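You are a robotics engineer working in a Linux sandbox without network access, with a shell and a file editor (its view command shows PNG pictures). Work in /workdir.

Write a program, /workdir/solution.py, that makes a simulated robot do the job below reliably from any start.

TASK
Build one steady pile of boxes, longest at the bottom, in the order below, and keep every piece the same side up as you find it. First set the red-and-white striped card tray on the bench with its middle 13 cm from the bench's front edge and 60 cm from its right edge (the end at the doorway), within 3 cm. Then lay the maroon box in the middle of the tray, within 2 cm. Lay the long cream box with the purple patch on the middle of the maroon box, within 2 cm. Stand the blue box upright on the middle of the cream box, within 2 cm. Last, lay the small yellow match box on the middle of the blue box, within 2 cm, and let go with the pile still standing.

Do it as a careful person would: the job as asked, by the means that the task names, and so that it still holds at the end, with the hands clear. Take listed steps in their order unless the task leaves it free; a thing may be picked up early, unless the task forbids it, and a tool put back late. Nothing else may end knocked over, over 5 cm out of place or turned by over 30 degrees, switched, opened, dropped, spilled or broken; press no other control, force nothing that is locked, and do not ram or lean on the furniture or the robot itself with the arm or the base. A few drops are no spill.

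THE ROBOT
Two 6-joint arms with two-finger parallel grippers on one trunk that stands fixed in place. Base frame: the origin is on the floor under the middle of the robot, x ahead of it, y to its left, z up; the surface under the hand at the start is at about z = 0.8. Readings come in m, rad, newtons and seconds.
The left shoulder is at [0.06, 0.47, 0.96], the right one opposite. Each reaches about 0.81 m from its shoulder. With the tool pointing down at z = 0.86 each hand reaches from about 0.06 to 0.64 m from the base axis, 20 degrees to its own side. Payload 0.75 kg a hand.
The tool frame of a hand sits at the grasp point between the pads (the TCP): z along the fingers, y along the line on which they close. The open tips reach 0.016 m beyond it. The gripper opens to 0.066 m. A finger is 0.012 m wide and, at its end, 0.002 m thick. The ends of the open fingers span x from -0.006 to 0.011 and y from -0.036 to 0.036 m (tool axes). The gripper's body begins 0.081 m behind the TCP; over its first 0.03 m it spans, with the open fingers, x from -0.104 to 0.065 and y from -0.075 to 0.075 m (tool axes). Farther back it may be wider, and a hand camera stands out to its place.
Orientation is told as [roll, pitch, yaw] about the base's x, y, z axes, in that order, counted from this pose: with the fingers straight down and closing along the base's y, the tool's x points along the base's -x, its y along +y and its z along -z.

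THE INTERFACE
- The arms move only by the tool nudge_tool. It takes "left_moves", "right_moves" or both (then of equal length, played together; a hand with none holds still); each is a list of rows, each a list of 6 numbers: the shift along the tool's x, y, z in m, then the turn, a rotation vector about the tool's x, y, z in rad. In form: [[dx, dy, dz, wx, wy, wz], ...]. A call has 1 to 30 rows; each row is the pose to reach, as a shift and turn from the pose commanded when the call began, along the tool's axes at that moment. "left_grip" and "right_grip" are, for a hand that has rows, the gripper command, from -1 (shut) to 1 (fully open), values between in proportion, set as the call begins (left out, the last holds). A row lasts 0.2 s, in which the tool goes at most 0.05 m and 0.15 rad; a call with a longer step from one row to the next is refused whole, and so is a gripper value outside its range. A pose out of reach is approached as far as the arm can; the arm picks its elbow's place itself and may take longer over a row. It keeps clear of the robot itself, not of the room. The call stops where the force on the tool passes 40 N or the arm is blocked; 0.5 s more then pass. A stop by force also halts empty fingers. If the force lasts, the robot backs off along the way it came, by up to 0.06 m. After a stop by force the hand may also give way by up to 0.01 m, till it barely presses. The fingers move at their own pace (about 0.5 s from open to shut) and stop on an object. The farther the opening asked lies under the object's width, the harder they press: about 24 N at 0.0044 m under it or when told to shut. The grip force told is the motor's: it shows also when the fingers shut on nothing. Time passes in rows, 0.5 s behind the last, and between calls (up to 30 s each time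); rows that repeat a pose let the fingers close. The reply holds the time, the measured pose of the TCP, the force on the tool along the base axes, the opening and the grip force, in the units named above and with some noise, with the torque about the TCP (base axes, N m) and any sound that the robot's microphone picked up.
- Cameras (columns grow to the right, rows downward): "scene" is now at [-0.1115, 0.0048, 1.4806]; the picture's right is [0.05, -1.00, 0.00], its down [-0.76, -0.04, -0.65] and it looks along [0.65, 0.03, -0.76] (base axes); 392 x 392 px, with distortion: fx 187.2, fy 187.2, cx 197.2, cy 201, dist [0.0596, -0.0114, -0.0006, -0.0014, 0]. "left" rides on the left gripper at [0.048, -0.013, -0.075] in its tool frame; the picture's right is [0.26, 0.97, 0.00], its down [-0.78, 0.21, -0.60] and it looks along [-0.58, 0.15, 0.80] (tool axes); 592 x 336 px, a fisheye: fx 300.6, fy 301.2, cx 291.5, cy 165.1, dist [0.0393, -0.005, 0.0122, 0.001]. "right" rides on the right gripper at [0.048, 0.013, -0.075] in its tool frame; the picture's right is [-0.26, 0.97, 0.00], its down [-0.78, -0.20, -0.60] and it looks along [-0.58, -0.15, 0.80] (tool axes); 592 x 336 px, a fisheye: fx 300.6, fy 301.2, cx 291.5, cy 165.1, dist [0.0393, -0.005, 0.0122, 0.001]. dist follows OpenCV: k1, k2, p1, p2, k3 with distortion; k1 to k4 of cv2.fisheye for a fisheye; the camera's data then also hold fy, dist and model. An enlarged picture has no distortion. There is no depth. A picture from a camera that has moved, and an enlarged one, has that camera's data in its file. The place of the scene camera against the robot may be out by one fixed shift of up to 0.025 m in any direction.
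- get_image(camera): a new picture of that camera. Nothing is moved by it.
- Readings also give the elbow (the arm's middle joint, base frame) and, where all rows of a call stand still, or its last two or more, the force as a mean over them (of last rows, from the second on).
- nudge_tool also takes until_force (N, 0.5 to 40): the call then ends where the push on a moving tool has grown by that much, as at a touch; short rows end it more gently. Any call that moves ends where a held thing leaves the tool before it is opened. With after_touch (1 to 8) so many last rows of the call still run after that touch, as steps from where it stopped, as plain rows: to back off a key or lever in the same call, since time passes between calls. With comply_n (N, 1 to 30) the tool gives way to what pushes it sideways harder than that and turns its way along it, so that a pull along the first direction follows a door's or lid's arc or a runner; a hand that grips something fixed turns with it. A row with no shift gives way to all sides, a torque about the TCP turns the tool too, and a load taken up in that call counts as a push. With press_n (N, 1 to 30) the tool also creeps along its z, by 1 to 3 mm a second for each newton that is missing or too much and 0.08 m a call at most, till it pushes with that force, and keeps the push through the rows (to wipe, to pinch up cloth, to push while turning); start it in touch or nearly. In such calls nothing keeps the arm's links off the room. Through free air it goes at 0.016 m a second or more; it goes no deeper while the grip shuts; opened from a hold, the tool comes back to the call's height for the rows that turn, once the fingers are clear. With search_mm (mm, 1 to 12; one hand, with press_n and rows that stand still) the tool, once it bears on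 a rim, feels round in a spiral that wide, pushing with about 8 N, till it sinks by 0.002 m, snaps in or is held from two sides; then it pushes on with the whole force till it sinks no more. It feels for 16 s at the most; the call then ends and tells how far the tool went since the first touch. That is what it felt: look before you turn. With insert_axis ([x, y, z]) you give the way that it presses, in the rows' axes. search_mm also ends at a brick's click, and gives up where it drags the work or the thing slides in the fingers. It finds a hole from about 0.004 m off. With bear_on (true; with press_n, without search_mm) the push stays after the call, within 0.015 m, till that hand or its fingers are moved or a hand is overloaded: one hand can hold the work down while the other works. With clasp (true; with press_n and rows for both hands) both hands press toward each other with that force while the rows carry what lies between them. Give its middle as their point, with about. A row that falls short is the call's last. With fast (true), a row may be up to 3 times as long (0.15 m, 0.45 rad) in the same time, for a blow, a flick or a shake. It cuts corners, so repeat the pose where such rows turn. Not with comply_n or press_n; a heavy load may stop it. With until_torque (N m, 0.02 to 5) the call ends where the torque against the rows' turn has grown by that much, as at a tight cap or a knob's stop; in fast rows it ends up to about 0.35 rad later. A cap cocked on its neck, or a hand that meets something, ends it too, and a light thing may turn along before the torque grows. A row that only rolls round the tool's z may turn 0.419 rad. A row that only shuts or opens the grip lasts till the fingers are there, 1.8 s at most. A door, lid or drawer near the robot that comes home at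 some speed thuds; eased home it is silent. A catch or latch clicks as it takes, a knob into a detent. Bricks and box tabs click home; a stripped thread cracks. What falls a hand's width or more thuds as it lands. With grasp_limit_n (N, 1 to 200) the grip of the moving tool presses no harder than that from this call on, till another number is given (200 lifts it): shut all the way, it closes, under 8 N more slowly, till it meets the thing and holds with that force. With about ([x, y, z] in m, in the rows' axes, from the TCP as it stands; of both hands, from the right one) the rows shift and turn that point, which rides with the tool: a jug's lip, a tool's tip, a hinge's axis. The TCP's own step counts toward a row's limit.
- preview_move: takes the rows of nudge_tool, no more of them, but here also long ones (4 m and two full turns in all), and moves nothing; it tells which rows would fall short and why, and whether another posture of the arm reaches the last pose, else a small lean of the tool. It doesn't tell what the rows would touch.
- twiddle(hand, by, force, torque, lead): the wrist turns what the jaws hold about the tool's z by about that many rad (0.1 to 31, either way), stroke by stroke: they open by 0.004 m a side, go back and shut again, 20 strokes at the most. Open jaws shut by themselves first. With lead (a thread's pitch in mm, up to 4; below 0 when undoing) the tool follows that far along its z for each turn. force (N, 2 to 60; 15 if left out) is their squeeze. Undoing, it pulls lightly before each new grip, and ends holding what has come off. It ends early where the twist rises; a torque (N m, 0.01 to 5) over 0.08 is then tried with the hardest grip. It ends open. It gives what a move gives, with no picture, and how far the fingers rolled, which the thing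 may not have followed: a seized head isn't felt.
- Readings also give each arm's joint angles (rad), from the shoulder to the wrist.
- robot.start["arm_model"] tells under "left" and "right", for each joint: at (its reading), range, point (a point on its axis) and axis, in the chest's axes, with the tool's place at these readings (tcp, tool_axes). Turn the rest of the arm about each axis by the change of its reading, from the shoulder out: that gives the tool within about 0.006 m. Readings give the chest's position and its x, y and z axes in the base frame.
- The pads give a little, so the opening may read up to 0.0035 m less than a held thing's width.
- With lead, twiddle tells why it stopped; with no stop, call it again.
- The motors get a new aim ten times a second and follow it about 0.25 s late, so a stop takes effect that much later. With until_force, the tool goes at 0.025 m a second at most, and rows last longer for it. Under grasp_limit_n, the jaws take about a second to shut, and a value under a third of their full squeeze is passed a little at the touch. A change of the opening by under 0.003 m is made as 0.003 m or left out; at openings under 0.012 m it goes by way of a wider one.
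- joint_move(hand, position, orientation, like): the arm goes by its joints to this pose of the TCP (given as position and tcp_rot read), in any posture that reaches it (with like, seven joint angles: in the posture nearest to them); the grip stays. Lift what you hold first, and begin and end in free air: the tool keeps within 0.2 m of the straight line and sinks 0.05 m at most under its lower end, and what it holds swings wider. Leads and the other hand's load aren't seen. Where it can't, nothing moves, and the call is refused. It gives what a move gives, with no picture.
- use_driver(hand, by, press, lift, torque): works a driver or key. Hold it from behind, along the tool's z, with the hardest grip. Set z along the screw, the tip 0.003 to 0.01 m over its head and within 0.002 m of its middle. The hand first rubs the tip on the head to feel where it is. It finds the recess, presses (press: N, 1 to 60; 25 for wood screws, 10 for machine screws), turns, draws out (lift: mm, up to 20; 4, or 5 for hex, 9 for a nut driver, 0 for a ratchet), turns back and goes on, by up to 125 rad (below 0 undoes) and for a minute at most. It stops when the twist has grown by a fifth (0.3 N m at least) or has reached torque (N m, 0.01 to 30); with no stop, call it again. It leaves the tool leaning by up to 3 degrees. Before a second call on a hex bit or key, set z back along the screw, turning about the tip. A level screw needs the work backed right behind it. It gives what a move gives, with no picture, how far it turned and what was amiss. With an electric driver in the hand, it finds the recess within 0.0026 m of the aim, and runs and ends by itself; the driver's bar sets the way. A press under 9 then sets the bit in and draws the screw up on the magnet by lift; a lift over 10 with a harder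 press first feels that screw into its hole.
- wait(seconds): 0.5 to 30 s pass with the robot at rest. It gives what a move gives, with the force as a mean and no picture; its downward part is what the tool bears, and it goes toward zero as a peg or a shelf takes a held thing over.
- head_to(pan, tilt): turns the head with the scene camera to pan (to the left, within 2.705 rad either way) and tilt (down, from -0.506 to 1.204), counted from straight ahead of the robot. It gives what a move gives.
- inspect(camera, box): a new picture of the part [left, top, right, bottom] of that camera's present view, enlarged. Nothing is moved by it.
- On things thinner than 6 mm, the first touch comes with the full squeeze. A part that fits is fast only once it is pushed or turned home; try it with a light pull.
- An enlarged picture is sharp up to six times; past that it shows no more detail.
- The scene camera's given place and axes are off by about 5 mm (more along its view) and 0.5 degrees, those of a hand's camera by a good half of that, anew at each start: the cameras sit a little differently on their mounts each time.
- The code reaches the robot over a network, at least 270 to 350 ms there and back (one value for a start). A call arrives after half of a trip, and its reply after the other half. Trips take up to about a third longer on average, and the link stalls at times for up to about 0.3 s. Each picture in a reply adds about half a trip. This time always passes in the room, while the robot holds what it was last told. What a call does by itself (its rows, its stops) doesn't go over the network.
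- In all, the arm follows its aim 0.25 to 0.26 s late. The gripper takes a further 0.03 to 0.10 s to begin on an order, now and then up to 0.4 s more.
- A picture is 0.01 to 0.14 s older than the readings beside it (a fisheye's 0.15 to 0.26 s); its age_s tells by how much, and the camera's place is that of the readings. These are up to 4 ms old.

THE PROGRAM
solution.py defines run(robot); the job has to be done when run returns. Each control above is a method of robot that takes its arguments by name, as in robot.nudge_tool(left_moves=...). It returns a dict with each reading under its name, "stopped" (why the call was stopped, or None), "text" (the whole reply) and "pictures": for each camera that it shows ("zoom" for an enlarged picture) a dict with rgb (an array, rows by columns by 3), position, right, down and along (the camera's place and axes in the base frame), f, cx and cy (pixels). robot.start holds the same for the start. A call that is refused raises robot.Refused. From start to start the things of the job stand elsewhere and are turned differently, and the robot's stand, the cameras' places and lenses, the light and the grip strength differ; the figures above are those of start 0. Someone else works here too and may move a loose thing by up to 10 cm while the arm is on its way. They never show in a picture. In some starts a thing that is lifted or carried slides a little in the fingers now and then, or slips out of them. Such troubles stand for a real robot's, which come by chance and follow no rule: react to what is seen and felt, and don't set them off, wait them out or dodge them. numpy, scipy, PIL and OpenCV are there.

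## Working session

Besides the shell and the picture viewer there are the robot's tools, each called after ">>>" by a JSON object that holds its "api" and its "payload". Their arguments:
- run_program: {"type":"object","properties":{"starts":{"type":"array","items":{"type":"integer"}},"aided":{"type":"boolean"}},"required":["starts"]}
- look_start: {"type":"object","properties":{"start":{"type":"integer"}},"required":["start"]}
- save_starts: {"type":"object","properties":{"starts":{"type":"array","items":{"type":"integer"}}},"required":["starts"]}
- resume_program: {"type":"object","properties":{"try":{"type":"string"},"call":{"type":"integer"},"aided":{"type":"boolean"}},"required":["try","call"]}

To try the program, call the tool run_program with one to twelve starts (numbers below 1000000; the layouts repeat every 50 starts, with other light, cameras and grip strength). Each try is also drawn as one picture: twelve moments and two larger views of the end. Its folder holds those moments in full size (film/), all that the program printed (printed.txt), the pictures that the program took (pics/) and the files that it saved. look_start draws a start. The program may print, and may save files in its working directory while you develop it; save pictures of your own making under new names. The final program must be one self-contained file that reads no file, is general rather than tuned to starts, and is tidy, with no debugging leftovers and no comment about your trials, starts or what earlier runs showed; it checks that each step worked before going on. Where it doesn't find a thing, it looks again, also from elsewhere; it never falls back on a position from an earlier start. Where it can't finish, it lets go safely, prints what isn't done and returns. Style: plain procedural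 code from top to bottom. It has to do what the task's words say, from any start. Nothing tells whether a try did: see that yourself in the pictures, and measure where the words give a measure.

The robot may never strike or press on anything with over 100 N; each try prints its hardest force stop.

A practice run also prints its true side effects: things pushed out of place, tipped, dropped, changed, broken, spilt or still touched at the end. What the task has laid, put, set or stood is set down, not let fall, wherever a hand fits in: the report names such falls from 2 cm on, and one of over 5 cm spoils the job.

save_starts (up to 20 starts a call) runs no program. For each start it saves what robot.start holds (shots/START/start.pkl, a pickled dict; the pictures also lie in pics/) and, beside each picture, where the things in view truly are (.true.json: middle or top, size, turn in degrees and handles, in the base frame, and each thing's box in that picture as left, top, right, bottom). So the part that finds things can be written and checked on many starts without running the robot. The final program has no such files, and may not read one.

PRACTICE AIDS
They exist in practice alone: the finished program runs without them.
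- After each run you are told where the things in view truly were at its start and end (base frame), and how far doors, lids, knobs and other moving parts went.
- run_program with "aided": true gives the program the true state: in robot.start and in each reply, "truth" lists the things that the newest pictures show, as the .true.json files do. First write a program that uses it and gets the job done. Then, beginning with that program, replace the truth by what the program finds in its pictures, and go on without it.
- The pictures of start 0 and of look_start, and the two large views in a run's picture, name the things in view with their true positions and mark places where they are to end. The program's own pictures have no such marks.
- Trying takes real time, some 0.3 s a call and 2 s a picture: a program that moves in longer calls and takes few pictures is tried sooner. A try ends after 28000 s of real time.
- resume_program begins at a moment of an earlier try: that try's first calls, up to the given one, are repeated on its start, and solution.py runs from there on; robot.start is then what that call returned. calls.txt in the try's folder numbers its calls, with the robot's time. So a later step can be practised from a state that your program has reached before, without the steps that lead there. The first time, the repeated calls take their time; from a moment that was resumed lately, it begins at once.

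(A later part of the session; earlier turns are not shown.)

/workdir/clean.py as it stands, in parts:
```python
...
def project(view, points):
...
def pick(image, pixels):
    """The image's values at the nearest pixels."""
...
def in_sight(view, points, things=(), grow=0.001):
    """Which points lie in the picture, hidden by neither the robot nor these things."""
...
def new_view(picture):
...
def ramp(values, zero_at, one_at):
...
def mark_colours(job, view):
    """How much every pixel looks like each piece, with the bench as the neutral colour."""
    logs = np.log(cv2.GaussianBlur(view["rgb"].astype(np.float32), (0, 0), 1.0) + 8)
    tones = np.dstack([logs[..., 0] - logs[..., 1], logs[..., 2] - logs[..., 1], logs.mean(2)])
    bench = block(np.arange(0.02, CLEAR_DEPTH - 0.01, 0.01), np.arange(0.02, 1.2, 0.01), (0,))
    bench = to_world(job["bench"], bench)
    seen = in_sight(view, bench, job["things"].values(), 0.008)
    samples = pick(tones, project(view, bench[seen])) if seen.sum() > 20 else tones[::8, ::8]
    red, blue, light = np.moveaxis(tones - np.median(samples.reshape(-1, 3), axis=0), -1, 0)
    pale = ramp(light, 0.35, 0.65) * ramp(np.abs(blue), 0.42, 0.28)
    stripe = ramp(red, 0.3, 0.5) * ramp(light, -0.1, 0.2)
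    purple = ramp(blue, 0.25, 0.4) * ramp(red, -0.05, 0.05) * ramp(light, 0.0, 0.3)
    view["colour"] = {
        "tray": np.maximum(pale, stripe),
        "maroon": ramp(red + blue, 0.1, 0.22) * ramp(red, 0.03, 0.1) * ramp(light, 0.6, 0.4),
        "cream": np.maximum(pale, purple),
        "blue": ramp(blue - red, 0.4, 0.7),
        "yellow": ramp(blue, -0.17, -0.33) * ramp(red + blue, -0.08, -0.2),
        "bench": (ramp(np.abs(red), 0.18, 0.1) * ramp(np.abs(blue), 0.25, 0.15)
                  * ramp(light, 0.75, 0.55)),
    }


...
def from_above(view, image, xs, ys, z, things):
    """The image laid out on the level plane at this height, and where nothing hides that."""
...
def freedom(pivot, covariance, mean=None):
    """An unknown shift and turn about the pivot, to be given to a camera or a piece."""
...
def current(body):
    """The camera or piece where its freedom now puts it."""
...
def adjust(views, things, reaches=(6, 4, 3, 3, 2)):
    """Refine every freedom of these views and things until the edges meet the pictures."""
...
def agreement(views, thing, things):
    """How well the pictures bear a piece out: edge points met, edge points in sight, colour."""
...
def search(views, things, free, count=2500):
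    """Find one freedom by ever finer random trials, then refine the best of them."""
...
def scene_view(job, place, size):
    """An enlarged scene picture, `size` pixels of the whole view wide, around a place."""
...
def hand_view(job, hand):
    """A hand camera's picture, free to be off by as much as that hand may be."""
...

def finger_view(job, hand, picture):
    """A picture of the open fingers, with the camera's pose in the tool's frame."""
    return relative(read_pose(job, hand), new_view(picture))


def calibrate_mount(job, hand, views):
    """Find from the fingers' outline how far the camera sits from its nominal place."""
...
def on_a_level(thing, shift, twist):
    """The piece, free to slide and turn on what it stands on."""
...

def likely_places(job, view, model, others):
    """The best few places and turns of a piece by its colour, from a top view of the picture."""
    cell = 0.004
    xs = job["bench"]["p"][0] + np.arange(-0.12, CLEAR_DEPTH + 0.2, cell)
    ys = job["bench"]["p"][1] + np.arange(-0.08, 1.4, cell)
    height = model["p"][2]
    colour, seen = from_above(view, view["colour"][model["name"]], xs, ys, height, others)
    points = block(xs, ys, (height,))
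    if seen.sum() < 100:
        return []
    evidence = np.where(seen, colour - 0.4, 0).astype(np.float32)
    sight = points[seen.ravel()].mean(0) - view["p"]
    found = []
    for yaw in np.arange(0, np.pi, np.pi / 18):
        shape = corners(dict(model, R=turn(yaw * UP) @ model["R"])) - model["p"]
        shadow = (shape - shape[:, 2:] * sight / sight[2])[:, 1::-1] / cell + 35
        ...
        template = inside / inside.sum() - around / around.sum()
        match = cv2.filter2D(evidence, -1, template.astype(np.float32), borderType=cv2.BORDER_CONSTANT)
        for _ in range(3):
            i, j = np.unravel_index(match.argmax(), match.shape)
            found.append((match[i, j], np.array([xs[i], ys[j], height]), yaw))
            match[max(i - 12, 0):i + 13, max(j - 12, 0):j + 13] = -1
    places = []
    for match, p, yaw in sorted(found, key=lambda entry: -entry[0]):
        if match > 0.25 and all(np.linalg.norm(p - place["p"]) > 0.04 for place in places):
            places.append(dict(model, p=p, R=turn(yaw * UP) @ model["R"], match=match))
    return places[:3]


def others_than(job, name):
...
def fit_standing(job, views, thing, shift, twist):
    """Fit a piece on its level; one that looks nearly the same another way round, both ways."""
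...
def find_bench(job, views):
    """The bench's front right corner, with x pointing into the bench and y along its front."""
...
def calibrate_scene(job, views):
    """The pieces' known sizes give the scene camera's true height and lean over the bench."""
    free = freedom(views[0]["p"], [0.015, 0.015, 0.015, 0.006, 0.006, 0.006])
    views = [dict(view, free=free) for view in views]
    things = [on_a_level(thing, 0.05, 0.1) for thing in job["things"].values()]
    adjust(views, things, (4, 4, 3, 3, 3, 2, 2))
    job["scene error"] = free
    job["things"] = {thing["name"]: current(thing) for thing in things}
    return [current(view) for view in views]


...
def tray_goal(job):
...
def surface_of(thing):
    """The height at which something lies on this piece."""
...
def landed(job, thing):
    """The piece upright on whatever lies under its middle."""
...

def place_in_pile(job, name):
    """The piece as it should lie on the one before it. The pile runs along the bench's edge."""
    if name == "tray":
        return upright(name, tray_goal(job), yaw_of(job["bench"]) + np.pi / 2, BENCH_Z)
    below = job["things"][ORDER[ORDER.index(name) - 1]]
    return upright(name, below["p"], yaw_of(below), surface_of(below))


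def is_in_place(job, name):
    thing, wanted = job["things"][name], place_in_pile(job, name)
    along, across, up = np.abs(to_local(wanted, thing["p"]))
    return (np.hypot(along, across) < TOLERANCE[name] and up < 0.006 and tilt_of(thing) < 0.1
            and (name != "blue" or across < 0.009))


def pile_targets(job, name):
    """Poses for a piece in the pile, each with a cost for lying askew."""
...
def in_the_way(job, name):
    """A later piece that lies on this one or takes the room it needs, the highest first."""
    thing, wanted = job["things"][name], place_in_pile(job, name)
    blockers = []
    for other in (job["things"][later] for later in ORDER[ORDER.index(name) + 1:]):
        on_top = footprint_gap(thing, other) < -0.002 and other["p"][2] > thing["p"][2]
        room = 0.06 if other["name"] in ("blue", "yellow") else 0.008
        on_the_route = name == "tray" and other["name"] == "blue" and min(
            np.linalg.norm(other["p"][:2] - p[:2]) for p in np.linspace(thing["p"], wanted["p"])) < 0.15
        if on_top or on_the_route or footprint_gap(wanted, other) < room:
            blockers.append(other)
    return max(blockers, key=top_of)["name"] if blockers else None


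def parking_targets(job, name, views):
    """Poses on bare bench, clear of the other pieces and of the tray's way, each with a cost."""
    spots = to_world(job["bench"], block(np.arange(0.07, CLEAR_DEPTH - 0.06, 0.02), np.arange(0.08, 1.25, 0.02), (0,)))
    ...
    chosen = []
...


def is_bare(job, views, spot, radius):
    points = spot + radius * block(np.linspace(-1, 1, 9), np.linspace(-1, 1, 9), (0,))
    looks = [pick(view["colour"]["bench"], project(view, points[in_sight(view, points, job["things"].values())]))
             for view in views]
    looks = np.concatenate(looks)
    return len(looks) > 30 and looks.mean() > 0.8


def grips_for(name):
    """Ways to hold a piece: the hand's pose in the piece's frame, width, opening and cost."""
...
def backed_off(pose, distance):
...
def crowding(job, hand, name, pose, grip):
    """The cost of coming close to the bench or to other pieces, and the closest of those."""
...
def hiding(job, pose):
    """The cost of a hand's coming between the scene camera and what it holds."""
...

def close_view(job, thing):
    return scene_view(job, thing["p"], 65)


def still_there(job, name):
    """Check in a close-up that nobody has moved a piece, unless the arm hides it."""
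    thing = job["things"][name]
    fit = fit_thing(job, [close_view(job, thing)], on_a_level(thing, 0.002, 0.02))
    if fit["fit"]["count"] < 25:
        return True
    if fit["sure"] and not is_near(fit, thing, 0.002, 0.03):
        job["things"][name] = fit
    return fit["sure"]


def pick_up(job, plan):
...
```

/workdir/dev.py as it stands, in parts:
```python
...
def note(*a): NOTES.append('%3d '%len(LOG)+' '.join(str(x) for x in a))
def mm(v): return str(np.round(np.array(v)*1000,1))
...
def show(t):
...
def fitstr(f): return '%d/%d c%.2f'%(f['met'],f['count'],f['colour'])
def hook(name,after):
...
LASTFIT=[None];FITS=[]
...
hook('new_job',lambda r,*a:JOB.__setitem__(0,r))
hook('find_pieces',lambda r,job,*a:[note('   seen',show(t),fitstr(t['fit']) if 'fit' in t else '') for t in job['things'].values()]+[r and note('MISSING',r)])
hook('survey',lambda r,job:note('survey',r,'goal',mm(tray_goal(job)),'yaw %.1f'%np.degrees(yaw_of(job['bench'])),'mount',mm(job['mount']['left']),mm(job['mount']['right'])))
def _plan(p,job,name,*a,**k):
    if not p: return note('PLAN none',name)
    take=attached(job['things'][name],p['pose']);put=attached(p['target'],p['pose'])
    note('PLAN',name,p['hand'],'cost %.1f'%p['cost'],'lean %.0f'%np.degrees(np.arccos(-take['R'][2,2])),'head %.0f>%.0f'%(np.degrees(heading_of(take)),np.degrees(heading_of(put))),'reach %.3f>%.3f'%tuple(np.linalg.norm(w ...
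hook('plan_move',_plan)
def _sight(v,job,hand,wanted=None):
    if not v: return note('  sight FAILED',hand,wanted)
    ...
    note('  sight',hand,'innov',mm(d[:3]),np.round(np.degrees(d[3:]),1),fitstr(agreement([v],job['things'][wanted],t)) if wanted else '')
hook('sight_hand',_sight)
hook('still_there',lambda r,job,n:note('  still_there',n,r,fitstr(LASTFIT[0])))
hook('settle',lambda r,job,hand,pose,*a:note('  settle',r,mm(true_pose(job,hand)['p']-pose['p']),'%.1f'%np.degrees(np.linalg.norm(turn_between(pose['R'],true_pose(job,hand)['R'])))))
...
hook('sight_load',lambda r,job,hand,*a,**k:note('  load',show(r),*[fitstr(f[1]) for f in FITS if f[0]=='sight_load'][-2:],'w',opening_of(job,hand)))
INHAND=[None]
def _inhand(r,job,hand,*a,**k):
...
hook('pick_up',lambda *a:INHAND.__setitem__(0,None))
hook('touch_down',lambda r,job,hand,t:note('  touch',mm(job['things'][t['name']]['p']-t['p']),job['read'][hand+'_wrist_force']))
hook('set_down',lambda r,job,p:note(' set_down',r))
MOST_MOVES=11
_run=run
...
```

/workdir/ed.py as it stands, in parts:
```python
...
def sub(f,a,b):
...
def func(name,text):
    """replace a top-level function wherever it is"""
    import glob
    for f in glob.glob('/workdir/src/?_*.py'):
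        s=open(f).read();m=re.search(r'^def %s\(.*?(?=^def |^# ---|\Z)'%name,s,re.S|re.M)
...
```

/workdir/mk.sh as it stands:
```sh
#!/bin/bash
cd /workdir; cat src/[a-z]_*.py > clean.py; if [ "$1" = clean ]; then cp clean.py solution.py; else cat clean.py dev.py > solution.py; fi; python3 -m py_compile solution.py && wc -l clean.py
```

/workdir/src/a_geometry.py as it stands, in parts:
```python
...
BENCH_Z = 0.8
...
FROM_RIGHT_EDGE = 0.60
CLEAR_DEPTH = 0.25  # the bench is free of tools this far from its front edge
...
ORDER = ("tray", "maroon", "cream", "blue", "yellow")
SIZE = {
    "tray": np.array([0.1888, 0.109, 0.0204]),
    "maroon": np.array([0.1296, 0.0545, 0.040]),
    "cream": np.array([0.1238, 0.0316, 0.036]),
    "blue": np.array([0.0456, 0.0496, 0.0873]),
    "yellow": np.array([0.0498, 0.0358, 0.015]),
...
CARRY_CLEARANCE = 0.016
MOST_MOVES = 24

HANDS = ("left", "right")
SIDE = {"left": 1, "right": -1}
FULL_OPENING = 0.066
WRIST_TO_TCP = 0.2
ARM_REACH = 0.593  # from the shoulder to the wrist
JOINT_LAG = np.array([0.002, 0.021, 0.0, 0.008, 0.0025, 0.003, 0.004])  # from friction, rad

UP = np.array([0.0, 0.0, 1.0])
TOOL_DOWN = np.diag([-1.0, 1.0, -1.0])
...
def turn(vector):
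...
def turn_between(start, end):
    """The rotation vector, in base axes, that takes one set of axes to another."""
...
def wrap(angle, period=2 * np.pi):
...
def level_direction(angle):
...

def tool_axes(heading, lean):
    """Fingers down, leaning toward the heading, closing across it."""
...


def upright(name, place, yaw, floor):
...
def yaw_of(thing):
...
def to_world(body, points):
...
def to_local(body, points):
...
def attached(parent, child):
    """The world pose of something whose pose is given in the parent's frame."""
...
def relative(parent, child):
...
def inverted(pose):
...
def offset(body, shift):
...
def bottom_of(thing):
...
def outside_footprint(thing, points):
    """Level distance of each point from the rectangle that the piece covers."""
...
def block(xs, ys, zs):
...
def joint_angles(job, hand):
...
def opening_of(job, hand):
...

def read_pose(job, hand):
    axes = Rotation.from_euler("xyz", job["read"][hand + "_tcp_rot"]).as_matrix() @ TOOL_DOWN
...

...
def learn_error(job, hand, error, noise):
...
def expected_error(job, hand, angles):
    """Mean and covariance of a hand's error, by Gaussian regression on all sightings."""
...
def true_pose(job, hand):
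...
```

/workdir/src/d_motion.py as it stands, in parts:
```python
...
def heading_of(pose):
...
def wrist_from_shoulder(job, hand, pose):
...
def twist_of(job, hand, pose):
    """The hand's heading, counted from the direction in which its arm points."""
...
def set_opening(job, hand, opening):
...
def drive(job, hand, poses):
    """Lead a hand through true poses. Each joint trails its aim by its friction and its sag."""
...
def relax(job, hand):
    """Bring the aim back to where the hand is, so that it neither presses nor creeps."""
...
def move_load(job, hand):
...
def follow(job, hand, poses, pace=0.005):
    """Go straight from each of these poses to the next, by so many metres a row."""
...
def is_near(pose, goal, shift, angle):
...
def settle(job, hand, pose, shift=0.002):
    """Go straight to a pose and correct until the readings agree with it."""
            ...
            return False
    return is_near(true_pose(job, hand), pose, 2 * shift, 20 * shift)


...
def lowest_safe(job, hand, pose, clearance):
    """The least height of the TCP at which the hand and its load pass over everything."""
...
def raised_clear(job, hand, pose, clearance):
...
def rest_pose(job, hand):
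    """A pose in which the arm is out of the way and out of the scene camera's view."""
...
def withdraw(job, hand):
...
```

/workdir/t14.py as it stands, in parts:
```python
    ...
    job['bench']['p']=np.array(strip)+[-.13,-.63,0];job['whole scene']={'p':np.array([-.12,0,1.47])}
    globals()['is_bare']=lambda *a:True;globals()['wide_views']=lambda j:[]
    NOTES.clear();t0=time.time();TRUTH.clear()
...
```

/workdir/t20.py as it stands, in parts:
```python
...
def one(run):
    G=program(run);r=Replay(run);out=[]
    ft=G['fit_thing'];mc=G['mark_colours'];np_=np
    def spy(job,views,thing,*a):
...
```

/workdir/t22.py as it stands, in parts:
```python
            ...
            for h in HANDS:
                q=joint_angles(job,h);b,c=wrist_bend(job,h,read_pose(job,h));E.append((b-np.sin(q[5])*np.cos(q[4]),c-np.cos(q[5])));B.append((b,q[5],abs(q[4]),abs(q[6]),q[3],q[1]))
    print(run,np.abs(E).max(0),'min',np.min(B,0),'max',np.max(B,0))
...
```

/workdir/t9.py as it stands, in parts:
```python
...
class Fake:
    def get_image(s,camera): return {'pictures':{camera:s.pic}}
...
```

```bash
cd /workdir && cp -r src src_012 && cat > p1.py <<'E'
from ed import *
sub('a','ARM_REACH = 0.593  # from the shoulder to the wrist\n','ARM_LENGTH = 0.6  # from the shoulder to the wrist, stretched out\n')
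sub('a','MOST_MOVES = 24\n','MOST_MOVES = 24\nHEAD_TILT = 0.93\n')
sub('b','''        "yellow": ramp(blue, -0.17, -0.33) * ramp(red + blue, -0.08, -0.2),
''','''        "yellow": np.interp(-blue, [0.06, 0.16, 0.35], [0, 0.7, 1]) * ramp(red, 0.4, 0.28),
''')
func('wide_views','''
def close_view(job, thing):
    return scene_view(job, thing["p"], 65)


def wide_views(job):
    """Overlapping pictures of the front of the bench."""
    places = to_world(job["bench"], block((0.13,), (0.1, 0.45, 0.8, 1.15), (0,)))
    return [scene_view(job, place, 140) for place in places]


def turn_head(job, pan):
    job["read"] = job["robot"].head_to(pan=pan, tilt=HEAD_TILT)
    job["whole scene"] = new_view(job["robot"].get_image(camera="scene")["pictures"]["scene"])
''')
func('sight_hand','''
def sight_hand(job, hand, wanted):
    """Look with a hand and learn its error; False if the wanted piece isn't where expected."""
    view = hand_view(job, hand)
    free, things = view["free"], list(job["things"].values())
    search([view], things, free)
    fit = agreement([view], job["things"][wanted], things)
    if fit["met"] < 12 or fit["share"] < 0.55:
        return False
    prior = np.linalg.inv(free["covariance"])
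    noise = np.linalg.inv(np.linalg.inv(free["spread"]) - 0.999 * prior)
    error = free["x"] + noise @ prior @ (free["x"] - free["mean"])
    learn_error(job, hand, error, noise + np.diag([0.0006] * 3 + [0.004] * 3) ** 2)
    return True
''')
func('fit_thing','''
def fit_thing(job, views, thing):
    """Fit a piece that has a freedom; the result carries how well the pictures agree."""
    things = others_than(job, thing["name"]) + [thing]
    search(views, things, thing["free"], 1200)
    fit = agreement(views, thing, things)
    fit["merit"] = fit["met"] / (fit["count"] + 10) + 0.5 * fit["colour"]
    fit["likely"] = fit["count"] >= 8 and fit["share"] > 0.55 and fit["colour"] > 0.45
    fit["certain"] = fit["likely"] and fit["count"] >= 20 and fit["share"] > 0.85
    return dict(current(thing), **fit)


def best_of(fits):
    likely = [fit for fit in fits if fit and fit["likely"]]
    return max(likely, key=lambda fit: fit["merit"], default=None)
''')
func('find_in','''
def find_in(job, views, name):
    """The best likely fit of a piece anywhere on the bench in these pictures, or None."""
    model = upright(name, (0, 0), 0, BENCH_Z)
    places = [(match, place, view) for view in views
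              for match, place in likely_places(job, view, model)]
    places.sort(key=lambda entry: -entry[0])
    return best_of([fit_standing(job, [view], place, 0.006, 0.15) for _, place, view in places[:4]])
''')
sub('c','def likely_places(job, view, model, others):','def likely_places(job, view, model):')
sub('c','''    colour, seen = from_above(view, view["colour"][model["name"]], xs, ys, height, others)
''','''    others = others_than(job, model["name"])
    colour, seen = from_above(view, view["colour"][model["name"]], xs, ys, height, others)
''')
sub('c','''        if match > 0.25 and all(np.linalg.norm(p - place["p"]) > 0.04 for place in places):
            places.append(dict(model, p=p, R=turn(yaw * UP) @ model["R"], match=match))
''','''        if match > 0.2 and all(np.linalg.norm(p - place["p"]) > 0.04 for _, place in places):
            places.append((match, dict(model, p=p, R=turn(yaw * UP) @ model["R"])))
''')
sub('c','''    job["things"] = {thing["name"]: current(thing) for thing in things}
    return [current(view) for view in views]
''','''    job["things"] = {thing["name"]: current(thing) for thing in things}
''')

# motion
func('travel','''
def path_between(job, hand, start, end):
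    """Poses along the straight line, swinging round the way that the wrist can go."""
    twists = twist_of(job, hand, end) - twist_of(job, hand, start)
    swing = twists + wrap(heading_of(end) - heading_of(start) - twists)
    swung = turn(swing * UP) @ start["R"]
    shift, rest = end["p"] - start["p"], turn_between(swung, end["R"])
    count = int(max(np.linalg.norm(shift) / 0.02, (abs(swing) + np.linalg.norm(rest)) / 0.08)) + 1
    return [{"p": start["p"] + part * shift,
             "R": turn((part - 1) * swing * UP) @ turn(part * rest) @ swung}
            for part in np.linspace(0, 1, count + 1)]


def travel(job, hand, end):
    """Go to a pose, rising over what lies between. A load is otherwise kept close to the bench."""
    poses = path_between(job, hand, true_pose(job, hand), end)
    index = np.arange(len(poses))
    loaded = job["load"][hand] is not None
    clearance = CARRY_CLEARANCE if loaded else 0.025
    heights = np.array([lowest_safe(job, hand, pose, clearance) for pose in poses])
    for k in index[[0, -1]] if loaded else index:
        heights[k] = max(heights[k], poses[k]["p"][2])
    heights = (heights - 0.025 * np.abs(index - index[:, None])).max(1)
    poses = [offset(pose, UP * (height - pose["p"][2])) for pose, height in zip(poses, heights)]
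    return follow(job, hand, poses + [end], 0.021)
''')
sub('d','''    return is_near(true_pose(job, hand), pose, 2 * shift, 20 * shift)
''','''    now = true_pose(job, hand)
    return is_near(now, pose, 3.5 * shift, 25 * shift) and abs(to_local(pose, now["p"])[1]) < 2 * shift
''')

# planning
func('place_in_pile','''
def place_in_pile(job, name):
    """The piece as it should lie on the one before it. The pile runs along the bench's edge."""
    if name == "tray":
        return upright(name, tray_goal(job), yaw_of(job["bench"]) + np.pi / 2, BENCH_Z)
    before = ORDER[ORDER.index(name) - 1]
    below = job["things"][before] if is_in_place(job, before) else place_in_pile(job, before)
    return upright(name, below["p"], yaw_of(below), surface_of(below))
''')
sub('e','''    thing, wanted = job["things"][name], place_in_pile(job, name)
    along, across''','''    if name not in job["things"]:
        return False
    thing, wanted = job["things"][name], place_in_pile(job, name)
    along, across''')
sub('e','''    for other in (job["things"][later] for later in ORDER[ORDER.index(name) + 1:]):
''','''    for other in filter(None, map(job["things"].get, ORDER[ORDER.index(name) + 1:])):
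''')
func('parking_targets','''
def parking_spots(job, name):
    """Places on bare bench, clear of the other pieces and of the tray's way, each with a cost."""
    grid = block(np.arange(0.07, CLEAR_DEPTH - 0.06, 0.02), np.arange(0.08, 1.25, 0.02), (0,))
    spots = to_world(job["bench"], grid)
    radius = np.linalg.norm(SIZE[name][:2]) / 2
    room = level_distance(spots, tray_goal(job)) - 0.22
    for other in others_than(job, name):
        wanted = 0.15 if name == "blue" and other["name"] in ("maroon", "cream") else 0.04
        room = np.minimum(room, outside_footprint(other, spots) - radius - wanted)
    if name != "tray":
        for p in np.linspace(job["things"]["tray"]["p"], tray_goal(job), 20):
            room = np.minimum(room, level_distance(spots, p) - 0.115 - radius)
    costs = (4 * level_distance(spots, job["things"][name]["p"]) + 0.5 * ramp(room, 0.04, 0)
             + 3 * ramp(np.abs(grid[:, 0] - CLEAR_DEPTH / 2) + radius, 0.09, 0.14))
    views, chosen = wide_views(job), []
    for k in np.argsort(costs):
        apart = all(level_distance(spots[k], spot) > 0.06 for spot, _ in chosen)
        if room[k] > 0 and apart and len(chosen) < 8 and is_bare(job, views, spots[k], radius):
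            chosen.append((spots[k], costs[k]))
    return chosen


def parking_targets(job, name):
    """Poses out of the way, each with a cost that includes going on from there to the pile."""
    targets, onward = pile_targets(job, name), []
    for hand, grip in itertools.product(HANDS, grips_for(name)):
        put = min(cost + strain(job, hand, attached(at, grip["pose"])) for at, cost in targets)
        if put < np.inf:
            onward.append((hand, grip["pose"], grip["cost"] + put))
    step = np.pi / 6 if name in ("blue", "yellow") else np.pi / 2
    targets = []
    for (spot, cost), angle in itertools.product(parking_spots(job, name), np.arange(0, 6.2, step)):
        parked = upright(name, spot, yaw_of(job["bench"]) + angle, BENCH_Z)
        later = [put + strain(job, hand, attached(parked, pose)) for hand, pose, put in onward]
        targets.append((parked, cost + min(later + [30])))
    return targets
''')
func('is_bare','''
def is_bare(job, views, spot, radius):
    points = spot + (radius + 0.01) * block(np.linspace(-1, 1, 9), np.linspace(-1, 1, 9), (0,))
    looks = []
    for view in views:
        seen = in_sight(view, points, job["things"].values())
        looks += list(pick(view["colour"]["bench"], project(view, points[seen])))
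    return len(looks) > 30 and np.mean(looks) > 0.8
''')
sub('a','''def tool_axes(heading''','''def level_distance(points, point):
    return np.linalg.norm((points - point)[..., :2], axis=-1)


def tool_axes(heading''')
func('strain','''
def look_pose(take, grip):
    """The pose from which a hand's camera sees the whole piece before the hand closes in."""
    return attached(take, {"p": np.array([0.04, 0, -0.05 - grip["stroke"]]), "R": np.eye(3)})


def strain(job, hand, pose):
    """The cost of a pose to the arm: infinite out of reach, or with the wrist nearly straight."""
    wrist = wrist_from_shoulder(job, hand, offset(pose, 0.02 * UP))
    reach, twist = np.linalg.norm(wrist), abs(twist_of(job, hand, pose))
    if not 0.22 < reach < ARM_LENGTH - 0.007 or twist > 2.2 or pose["R"][2, 2] > -0.55:
        return np.inf
    forearm_pitch = np.arcsin(wrist[2] / reach) - np.arccos(reach / ARM_LENGTH)
    outward = level_direction(np.arctan2(wrist[1], wrist[0]))
    bend = pose["R"][:, 2] @ (np.sin(forearm_pitch) * outward - np.cos(forearm_pitch) * UP)
    if bend < 0.12:
        return np.inf
    return (6 * ramp(ARM_LENGTH - reach, 0.062, 0.007) ** 2 + 2 * ramp(reach, 0.3, 0.2)
            + 4 * ramp(bend, 0.5, 0.12) ** 2 + (twist / 1.5) ** 2)
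''')
func('plan_move','''
def plan_move(job, name, targets):
    """The hand, grip and target that are easiest together, or None if nothing is in reach."""
    options = []
    for hand, grip in itertools.product(HANDS, grips_for(name)):
        take = attached(job["things"][name], grip["pose"])
        first = grip["cost"] + strain(job, hand, take)
        if first == np.inf:
            continue
        crowded, neighbour = crowding(job, hand, name, take, grip)
        first += crowded + 2 * sum(failed["hand"] == hand and is_near(failed["take"], take, 0.02, 0.3)
                                   for failed in job["failed plans"])
        for target, cost in targets:
            put = attached(target, grip["pose"])
            cost += first + strain(job, hand, put) + hiding(job, put)
            options.append(dict(grip, name=name, hand=hand, take=take, put=put, target=target,
                                cost=cost, hindrance=neighbour if crowded > 8 else None))
    best = None
    for plan in sorted(options, key=lambda option: option["cost"]):
        if plan["cost"] >= (best["cost"] if best else np.inf):
            break
        hand, take, put = plan["hand"], plan["take"], plan["put"]
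        on_the_way = [look_pose(take, plan)] + path_between(job, hand, take, put)[::3]
        worst = max(strain(job, hand, pose) for pose in on_the_way)
        plan["cost"] += crowding(job, hand, name, put, plan)[0] + 0.4 * np.clip(worst - 2, 0, 10)
        if best is None or plan["cost"] < best["cost"]:
            best = plan
    return best


def next_plan(job, name):
    """The move that brings this piece into the pile, or one that prepares for that."""
    blocker = in_the_way(job, name)
    if blocker:
        return plan_move(job, blocker, parking_targets(job, blocker))
    direct = plan_move(job, name, pile_targets(job, name))
    if direct and direct["cost"] < 12:
        return direct
    later = ORDER[ORDER.index(name) + 1:]
    aside = direct["hindrance"] if direct and direct["hindrance"] in later else name
    detour = plan_move(job, aside, parking_targets(job, aside))
    return min(filter(None, (direct, detour)), key=lambda plan: plan["cost"], default=None)
''')
E
python3 p1.py && cat > src/f_handle.py <<'E'
# ---------------------------------------------------------------- keeping track of the pieces

def fit_closely(job, thing):
    return fit_standing(job, [close_view(job, thing)], thing, 0.004, 0.05)


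def find_pieces(job):
    """Look where each piece was last seen, and all over the bench unless it is certainly there."""
    views = None
    for name in ("tray", "cream", "blue", "maroon", "yellow"):
        known = job["things"].pop(name, None)
        found = fit = known and fit_closely(job, known)
        if not (fit and fit["certain"]):
            views = views or wide_views(job)
            rough = find_in(job, views, name)
            found = best_of([fit, rough and fit_closely(job, rough)])
        if found or (fit and fit["count"] < 8):
            job["things"][name] = found or known


def missing_pieces(job):
    return [name for name in ORDER if name not in job["things"]]


def find_missing_in(job, views):
    for name in missing_pieces(job):
        found = find_in(job, views, name)
        if found and found["share"] > 0.7:
            job["things"][name] = found


def look_elsewhere(job):
    """Look for missing pieces with the head turned, and then with the hands' cameras."""
    for pan in (-0.4, 0.4):
        if missing_pieces(job):
            turn_head(job, pan)
            find_missing_in(job, wide_views(job))
            turn_head(job, 0.0)
    for hand in HANDS:
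        for ahead, inward, heading in ((0.14, 0.1, -1.4), (0.1, 0.0, -0.5), (0.05, 0.05, 0.8)):
            place = rest_pose(job, hand)["p"] + [ahead, -inward * SIDE[hand], -0.03]
            lookout = {"p": place, "R": tool_axes(heading * SIDE[hand], 0.0)}
            if missing_pieces(job) and travel(job, hand, raised_clear(job, hand, lookout, 0.05)):
                view = hand_view(job, hand)
                if job["things"]:
                    search([view], list(job["things"].values()), view["free"])
                find_missing_in(job, [current(view)])
        withdraw(job, hand)


def survey(job):
    """Clear the view, calibrate the cameras, and find the pieces and the bench's edges."""
    for hand in HANDS:
        fingers = [finger_view(job["robot"].start, hand, job["robot"].start["pictures"][hand])]
        withdraw(job, hand)
        picture = job["robot"].get_image(camera=hand)["pictures"][hand]
        calibrate_mount(job, hand, fingers + [finger_view(job["read"], hand, picture)])
    turn_head(job, 0.0)
    find_pieces(job)
    if len(job["things"]) < 3:
        look_elsewhere(job)
    if not job["things"]:
        return False
    calibrate_scene(job, wide_views(job) + [close_view(job, t) for t in job["things"].values()])
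    bench = find_bench(job, wide_views(job))
    for pan in (-0.4, -0.2, 0.2):
        if not bench:
            turn_head(job, pan)
            bench = find_bench(job, wide_views(job))
            turn_head(job, 0.0)
    job["bench"] = bench or job["bench"]
    return bench is not None


# ---------------------------------------------------------------- handling a piece

def still_there(job, name):
    """Check in a close-up that nobody has moved a piece, unless the arm hides it."""
    thing, view = job["things"][name], close_view(job, job["things"][name])
    fit = fit_thing(job, [view], on_a_level(thing, 0.002, 0.02))
    if fit["count"] < 25:
        return True
    best = fit if fit["certain"] else best_of([fit, find_in(job, [view], name)])
    if not best or level_distance(best["p"], thing["p"]) > 0.012:
        return False
    if fit["certain"] and not is_near(fit, thing, 0.002, 0.03):
        job["things"][name] = fit
    return True


def pick_up(job, plan):
    """Look, look again from close by, and take hold; False if the piece isn't in the fingers."""
    name, hand = plan["name"], plan["hand"]
    if not (travel(job, hand, raised_clear(job, hand, look_pose(plan["take"], plan), 0.03))
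            and still_there(job, name) and sight_hand(job, hand, name)):
        return False
    if plan["opening"] < FULL_OPENING:
        set_opening(job, hand, plan["opening"])
    take = attached(job["things"][name], plan["pose"])
    if not (settle(job, hand, backed_off(take, plan["stroke"]), 0.003)
            and sight_hand(job, hand, name)
            and settle(job, hand, backed_off(take, plan["stroke"] - 0.008))
            and settle(job, hand, take)):
        back_away(job, plan)
        return False
    set_opening(job, hand, 0.0)
    job["grip width"] = opening_of(job, hand)
    if abs(job["grip width"] - plan["width"] + 0.0015) > 0.005:
        let_go(job, plan)
        return False
    job["load"][hand] = relative(true_pose(job, hand), job["things"][name])
    return True


def is_holding(job, hand):
    return opening_of(job, hand) > 0.5 * job["grip width"]


def back_away(job, plan):
    hand = plan["hand"]
    follow(job, hand, [backed_off(true_pose(job, hand), plan["stroke"] + 0.02)])


def let_go(job, plan):
    hand, name = plan["hand"], plan["name"]
    relax(job, hand)
    job["load"][hand] = None
    job["things"][name] = landed(job, job["things"][name])
    set_opening(job, hand, plan["opening"])
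    back_away(job, plan)


def sight_load(job, hand, helper=None):
    """Measure how the load sits in the fingers, then where it is; None if it isn't seen there."""
    if not is_holding(job, hand):
        return None
    pose, name = true_pose(job, hand), job["load"][hand]["name"]
    slide = np.kron(np.eye(2), pose["R"]) * [0.006, 0.002, 0.006, 0.02, 0.1, 0.02]
    load = dict(job["things"][name], free=freedom(pose["p"], slide @ slide.T))
    own = current(hand_view(job, hand))
    search([own], others_than(job, name) + [load], load["free"])
    seen_in_fingers = agreement([own], load, [])["share"] > 0.55
    covariance = expected_error(job, hand, joint_angles(job, hand))[1]
    covariance += np.diag([0.002] * 3 + [0.01] * 3) ** 2
    if seen_in_fingers:
        load = dict(current(load), free=freedom(pose["p"], covariance + load["free"]["spread"]))
    else:
        load = dict(load, free=freedom(pose["p"], covariance + slide @ slide.T))
    things = others_than(job, name) + [load]
    views = [close_view(job, load)]
    search(views, things, load["free"])
    if helper:
        views.append(hand_view(job, helper))
        search(views[1:], things, views[1]["free"])
        search(views, things, load["free"])
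        adjust(views, things)
    from_outside = agreement(views, load, things)
    if from_outside["count"] < 8 or from_outside["share"] < 0.55:
        if not seen_in_fingers:
            return None
        load["free"] = None
    job["load"][hand] = relative(pose, current(load))
    move_load(job, hand)
    return job["things"][name]


def holding_at(job, hand, target, height):
    """The hand's pose that holds its load this high over the target."""
    return attached(offset(target, height * UP), inverted(job["load"][hand]))


def lift(job, hand):
    return follow(job, hand, [raised_clear(job, hand, true_pose(job, hand), CARRY_CLEARANCE)])


def carry_over(job, hand, target):
    over = raised_clear(job, hand, holding_at(job, hand, target, 0), CARRY_CLEARANCE)
    return travel(job, hand, over)


def watch_pile(job, hand, target):
    """Bring a free hand's camera to where it sees the pile from the side."""
    heading = -1.2 * SIDE[hand]
    p = target["p"] - 0.22 * level_direction(heading)
    p[2] = bottom_of(target) + 0.13
    travel(job, hand, raised_clear(job, hand, {"p": p, "R": tool_axes(heading, 0.35)}, 0.03))


def line_up(job, hand, target, helper):
    """Bring the load just over the target by sight; False if it is no longer seen in the hand."""
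    for _ in range(6):
        load = sight_load(job, hand, helper)
        if not load:
            return False
        if is_near(load, offset(target, 0.009 * UP), 0.003, 0.025):
            break
        settle(job, hand, holding_at(job, hand, target, 0.009))
    return True


def touch_down(job, hand, target):
    """Lower the load in small steps until the hand stops following."""
    if not follow(job, hand, [holding_at(job, hand, target, 0.001)]):
        return
    for _ in range(10):
        before = true_pose(job, hand)
        if not drive(job, hand, [offset(before, -0.0025 * UP)]):
            return
        if before["p"][2] - true_pose(job, hand)["p"][2] < 0.0012:
            return


def set_down(job, hand, target):
    """Carry the load to its target and lower it there; True once it is seen to rest on it."""
    if not (lift(job, hand) and sight_load(job, hand) and carry_over(job, hand, target)):
        return False
    helper = HANDS[1 - HANDS.index(hand)] if bottom_of(target) > BENCH_Z + 0.001 else None
    if helper:
        watch_pile(job, helper, target)
    for allowed in (0.006, 0.008, 0.01):
        if not line_up(job, hand, target, helper):
            break
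        touch_down(job, hand, target)
        load = sight_load(job, hand, helper)
        if load and is_near(load, target, allowed, 0.15):
            return True
    if helper:
        withdraw(job, helper)
    return False


def move_piece(job, plan):
    """Do one planned move. A piece that can't be set on its target goes back where it was."""
    hand = plan["hand"]
    origin = landed(job, job["things"][plan["name"]])
    done = pick_up(job, plan)
    if done:
        for _ in range(2):
            done = is_holding(job, hand) and set_down(job, hand, plan["target"])
            if done:
                break
        if not done and is_holding(job, hand):
            lift(job, hand)
            carry_over(job, hand, origin)
            touch_down(job, hand, origin)
        let_go(job, plan)
    if not done:
        job["failed plans"].append(plan)
    withdraw(job, hand)
    withdraw(job, HANDS[1 - HANDS.index(hand)])


# ---------------------------------------------------------------- the job

def new_job(robot):
    start = robot.start
    return {
        "robot": robot, "read": start,
        "arm": {hand: {key: np.array(value) for key, value in start["arm_model"][hand].items()}
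                for hand in HANDS},
        "chest": {"p": np.array(start["chest position"]), "R": np.array(start["chest axes"]).T},
        "aim": {hand: read_pose(start, hand) for hand in HANDS},
        "sag": {hand: np.zeros(7) for hand in HANDS},
        "mount": {hand: np.zeros(3) for hand in HANDS},
        "load": {hand: None for hand in HANDS}, "grip width": 0.0,
        "sightings": [], "noises": [], "scene error": None, "things": {}, "failed plans": [],
        "bench": {"p": np.array([0.28, -FROM_RIGHT_EDGE, BENCH_Z]), "R": np.eye(3)},
    }


def build_pile(job):
    """Look, make the next move, and look again. Returns what stood in the way, or None."""
    if not survey(job):
        return "the pieces and the bench's edges were not found"
    for moves in itertools.count():
        find_pieces(job)
        look_elsewhere(job)
        name = next((name for name in ORDER if not is_in_place(job, name)), None)
        if name is None:
            return None
        if name not in job["things"]:
            return f"the {name} piece was not found"
        if moves == MOST_MOVES:
            return f"the {name} piece would not stay in its place"
        plan = next_plan(job, name)
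        if plan is None:
            return f"there is no way to move the {name} piece"
        move_piece(job, plan)


def run(robot):
    job = new_job(robot)
    trouble = build_pile(job)
    if trouble:
        undone = ", ".join(name for name in ORDER if not is_in_place(job, name))
        print(f"Stopped because {trouble}. Not in the pile: {undone}.")
    else:
        print("The pile is built and the hands are clear.")
E
python3 - <<'E'
from ed import *
func('read_pose','''
def read_pose(readings, hand):
    axes = Rotation.from_euler("xyz", readings[hand + "_tcp_rot"]).as_matrix() @ TOOL_DOWN
    return {"p": np.array(readings[hand + "_position"]), "R": axes}
''')
func('finger_view','''
def finger_view(readings, hand, picture):
    """A picture of the open fingers, with the camera's pose in the tool's frame."""
    return relative(read_pose(readings, hand), new_view(picture))
''')
import glob
for f in glob.glob('src/?_*.py'):
    s=open(f).read();open(f,'w').write(s.replace('read_pose(job, hand)','read_pose(job["read"], hand)'))
sub('dev.py',"fitstr(t['fit']) if 'fit' in t else '') for t in job['things'].values()]+[r and note('MISSING',r)])","fitstr(t) if 'met' in t else '') for t in job['things'].values()]+[missing_pieces(job) and note('MISSING',missing_pieces(job))])\nhook('find_missing_in',lambda r,job,v:note('!! elsewhere',missing_pieces(job),[show(t) for t in job['things'].values()][-1:]))")
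s=open('dev.py').read()
a=s.index("def _sight(v");b=s.index("hook('sight_hand'")
s=s[:a]+'''def _sight(ok,job,hand,wanted=None):
    f=FITS[-1];v=f[2][0][0];d=v['free']['x']-v['free']['mean']
    note('  sight','' if ok else 'FAILED',hand,'innov',mm(d[:3]),np.round(np.degrees(d[3:]),1),fitstr(f[1]))
'''+s[b:]
a=s.index("INHAND=[None]");b=s.index("hook('touch_down'")
s=s[:a]+s[b:]
s=s.replace("hook('set_down',lambda r,job,p:note(' set_down',r))","hook('set_down',lambda r,*a:note(' set_down',r))")
s=s.replace("note('  still_there',n,r,fitstr(LASTFIT[0]))","note('  still_there',n,r)")
s=s.replace("'open %.3f'%p['opening']","'bend %.2f>%.2f'%tuple(bend_of(job,p['hand'],x) for x in(take,put)),'open %.3f'%p['opening']")
s=s.replace("def _plan(","""def bend_of(job,hand,pose):
    w=wrist_from_shoulder(job,hand,pose);x,y,z=w
    pitch=np.arctan2(z,np.hypot(x,y))-np.arccos(min(np.linalg.norm(w)/0.6,1))
    return pose['R'][:,2]@(np.sin(pitch)*level_direction(np.arctan2(y,x))-np.cos(pitch)*UP)
def _plan(""")
s=s.replace("MOST_MOVES=11","MOST_MOVES=13")
open('dev.py','w').write(s)
E
./mk.sh; sed -i "s/> *6.5\]/>7.5]/" t14.py; python3 t14.py 2>&1 | cut -c1-170
```

```text
1565 clean.py
== 0 [410.   0. 800.] 1.2s bL yR tL mR cR bL yR
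== 1 [410.   0. 800.] 1.4s bL yR tL mR cR bL yR
== 2 [410.   0. 800.] 1.4s bL yR tL mR cR bL yR
== 3 [410.  50. 800.] 1.2s bL yL tL mR cR bL yL
== 4 [460.  50. 800.] 1.3s bL yL tL mR cR bL yL
== 5 [410. -50. 800.] 1.6s bR yR tL mR cR bR yR
== 6 [410.   0. 800.] 1.3s bL yR tL mR cR bL yR
== 7 [460.   0. 800.] 1.2s bL yL tL mR cR bL yL
  0 PLAN blue left cost 7.6 lean 40 head -73>-60 reach 0.549>0.400 bend 0.58>0.50 open 0.066 to [500.  480.  843.6] 
no strip 8
== 9 [360.   0. 800.] 1.4s bL yR tL mR cR bL yR
== 10 [410. -50. 800.] 1.3s bL yR tL mR cR bL yR
== 11 [410. -50. 800.] 1.4s bR yR tL mR cR bR yR
== 12 [410. -50. 800.] 1.4s bL yR tL mR cR bL yR
== 13 [360. -50. 800.] 1.5s bL yR tL mR cR bL yR
== 14 [460.   0. 800.] 1.1s bL yL tL mR cR bL yL
== 15 [410.   0. 800.] 1.2s bL yL tL mR cR bL yL
== 16 [410.   0. 800.] 1.4s bL yR tL mR cR bL yR
== 17 [360.   0. 800.] 1.3s bL yR tL mR cR bL yR
== 18 [460.  50. 800.] 1.2s bL yL tL mR cR bL yL
== 19 [360.  50. 800.] 1.2s bL yL tL mR cL bL yL
== 20 [410.   0. 800.] 1.3s bL yR tL mR cR bL yR
== 21 [410.  50. 800.] 1.2s bL yL tL mR cR bL yL
== 22 [410.   0. 800.] 1.4s bL yR tL mR cR bL yR
== 23 [460.   0. 800.] 1.4s bL yR tL mR cR bL yR
== 24 [410. -50. 800.] 1.3s bR yL tL mR cR bR yL
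== 25 [410.   0. 800.] 1.2s bR yL tL mR cR bR yL
== 26 [410.   0. 800.] 1.4s bL yR tL mR cR bL yR
== 27 [460.   0. 800.] 0.9s bL tL mR cR bL yL
== 28 [410.   0. 800.] 1.1s bL yL tL mR cR bL yL
== 29 [410. -50. 800.] 1.3s bR yR tL mR cR bR yR
```

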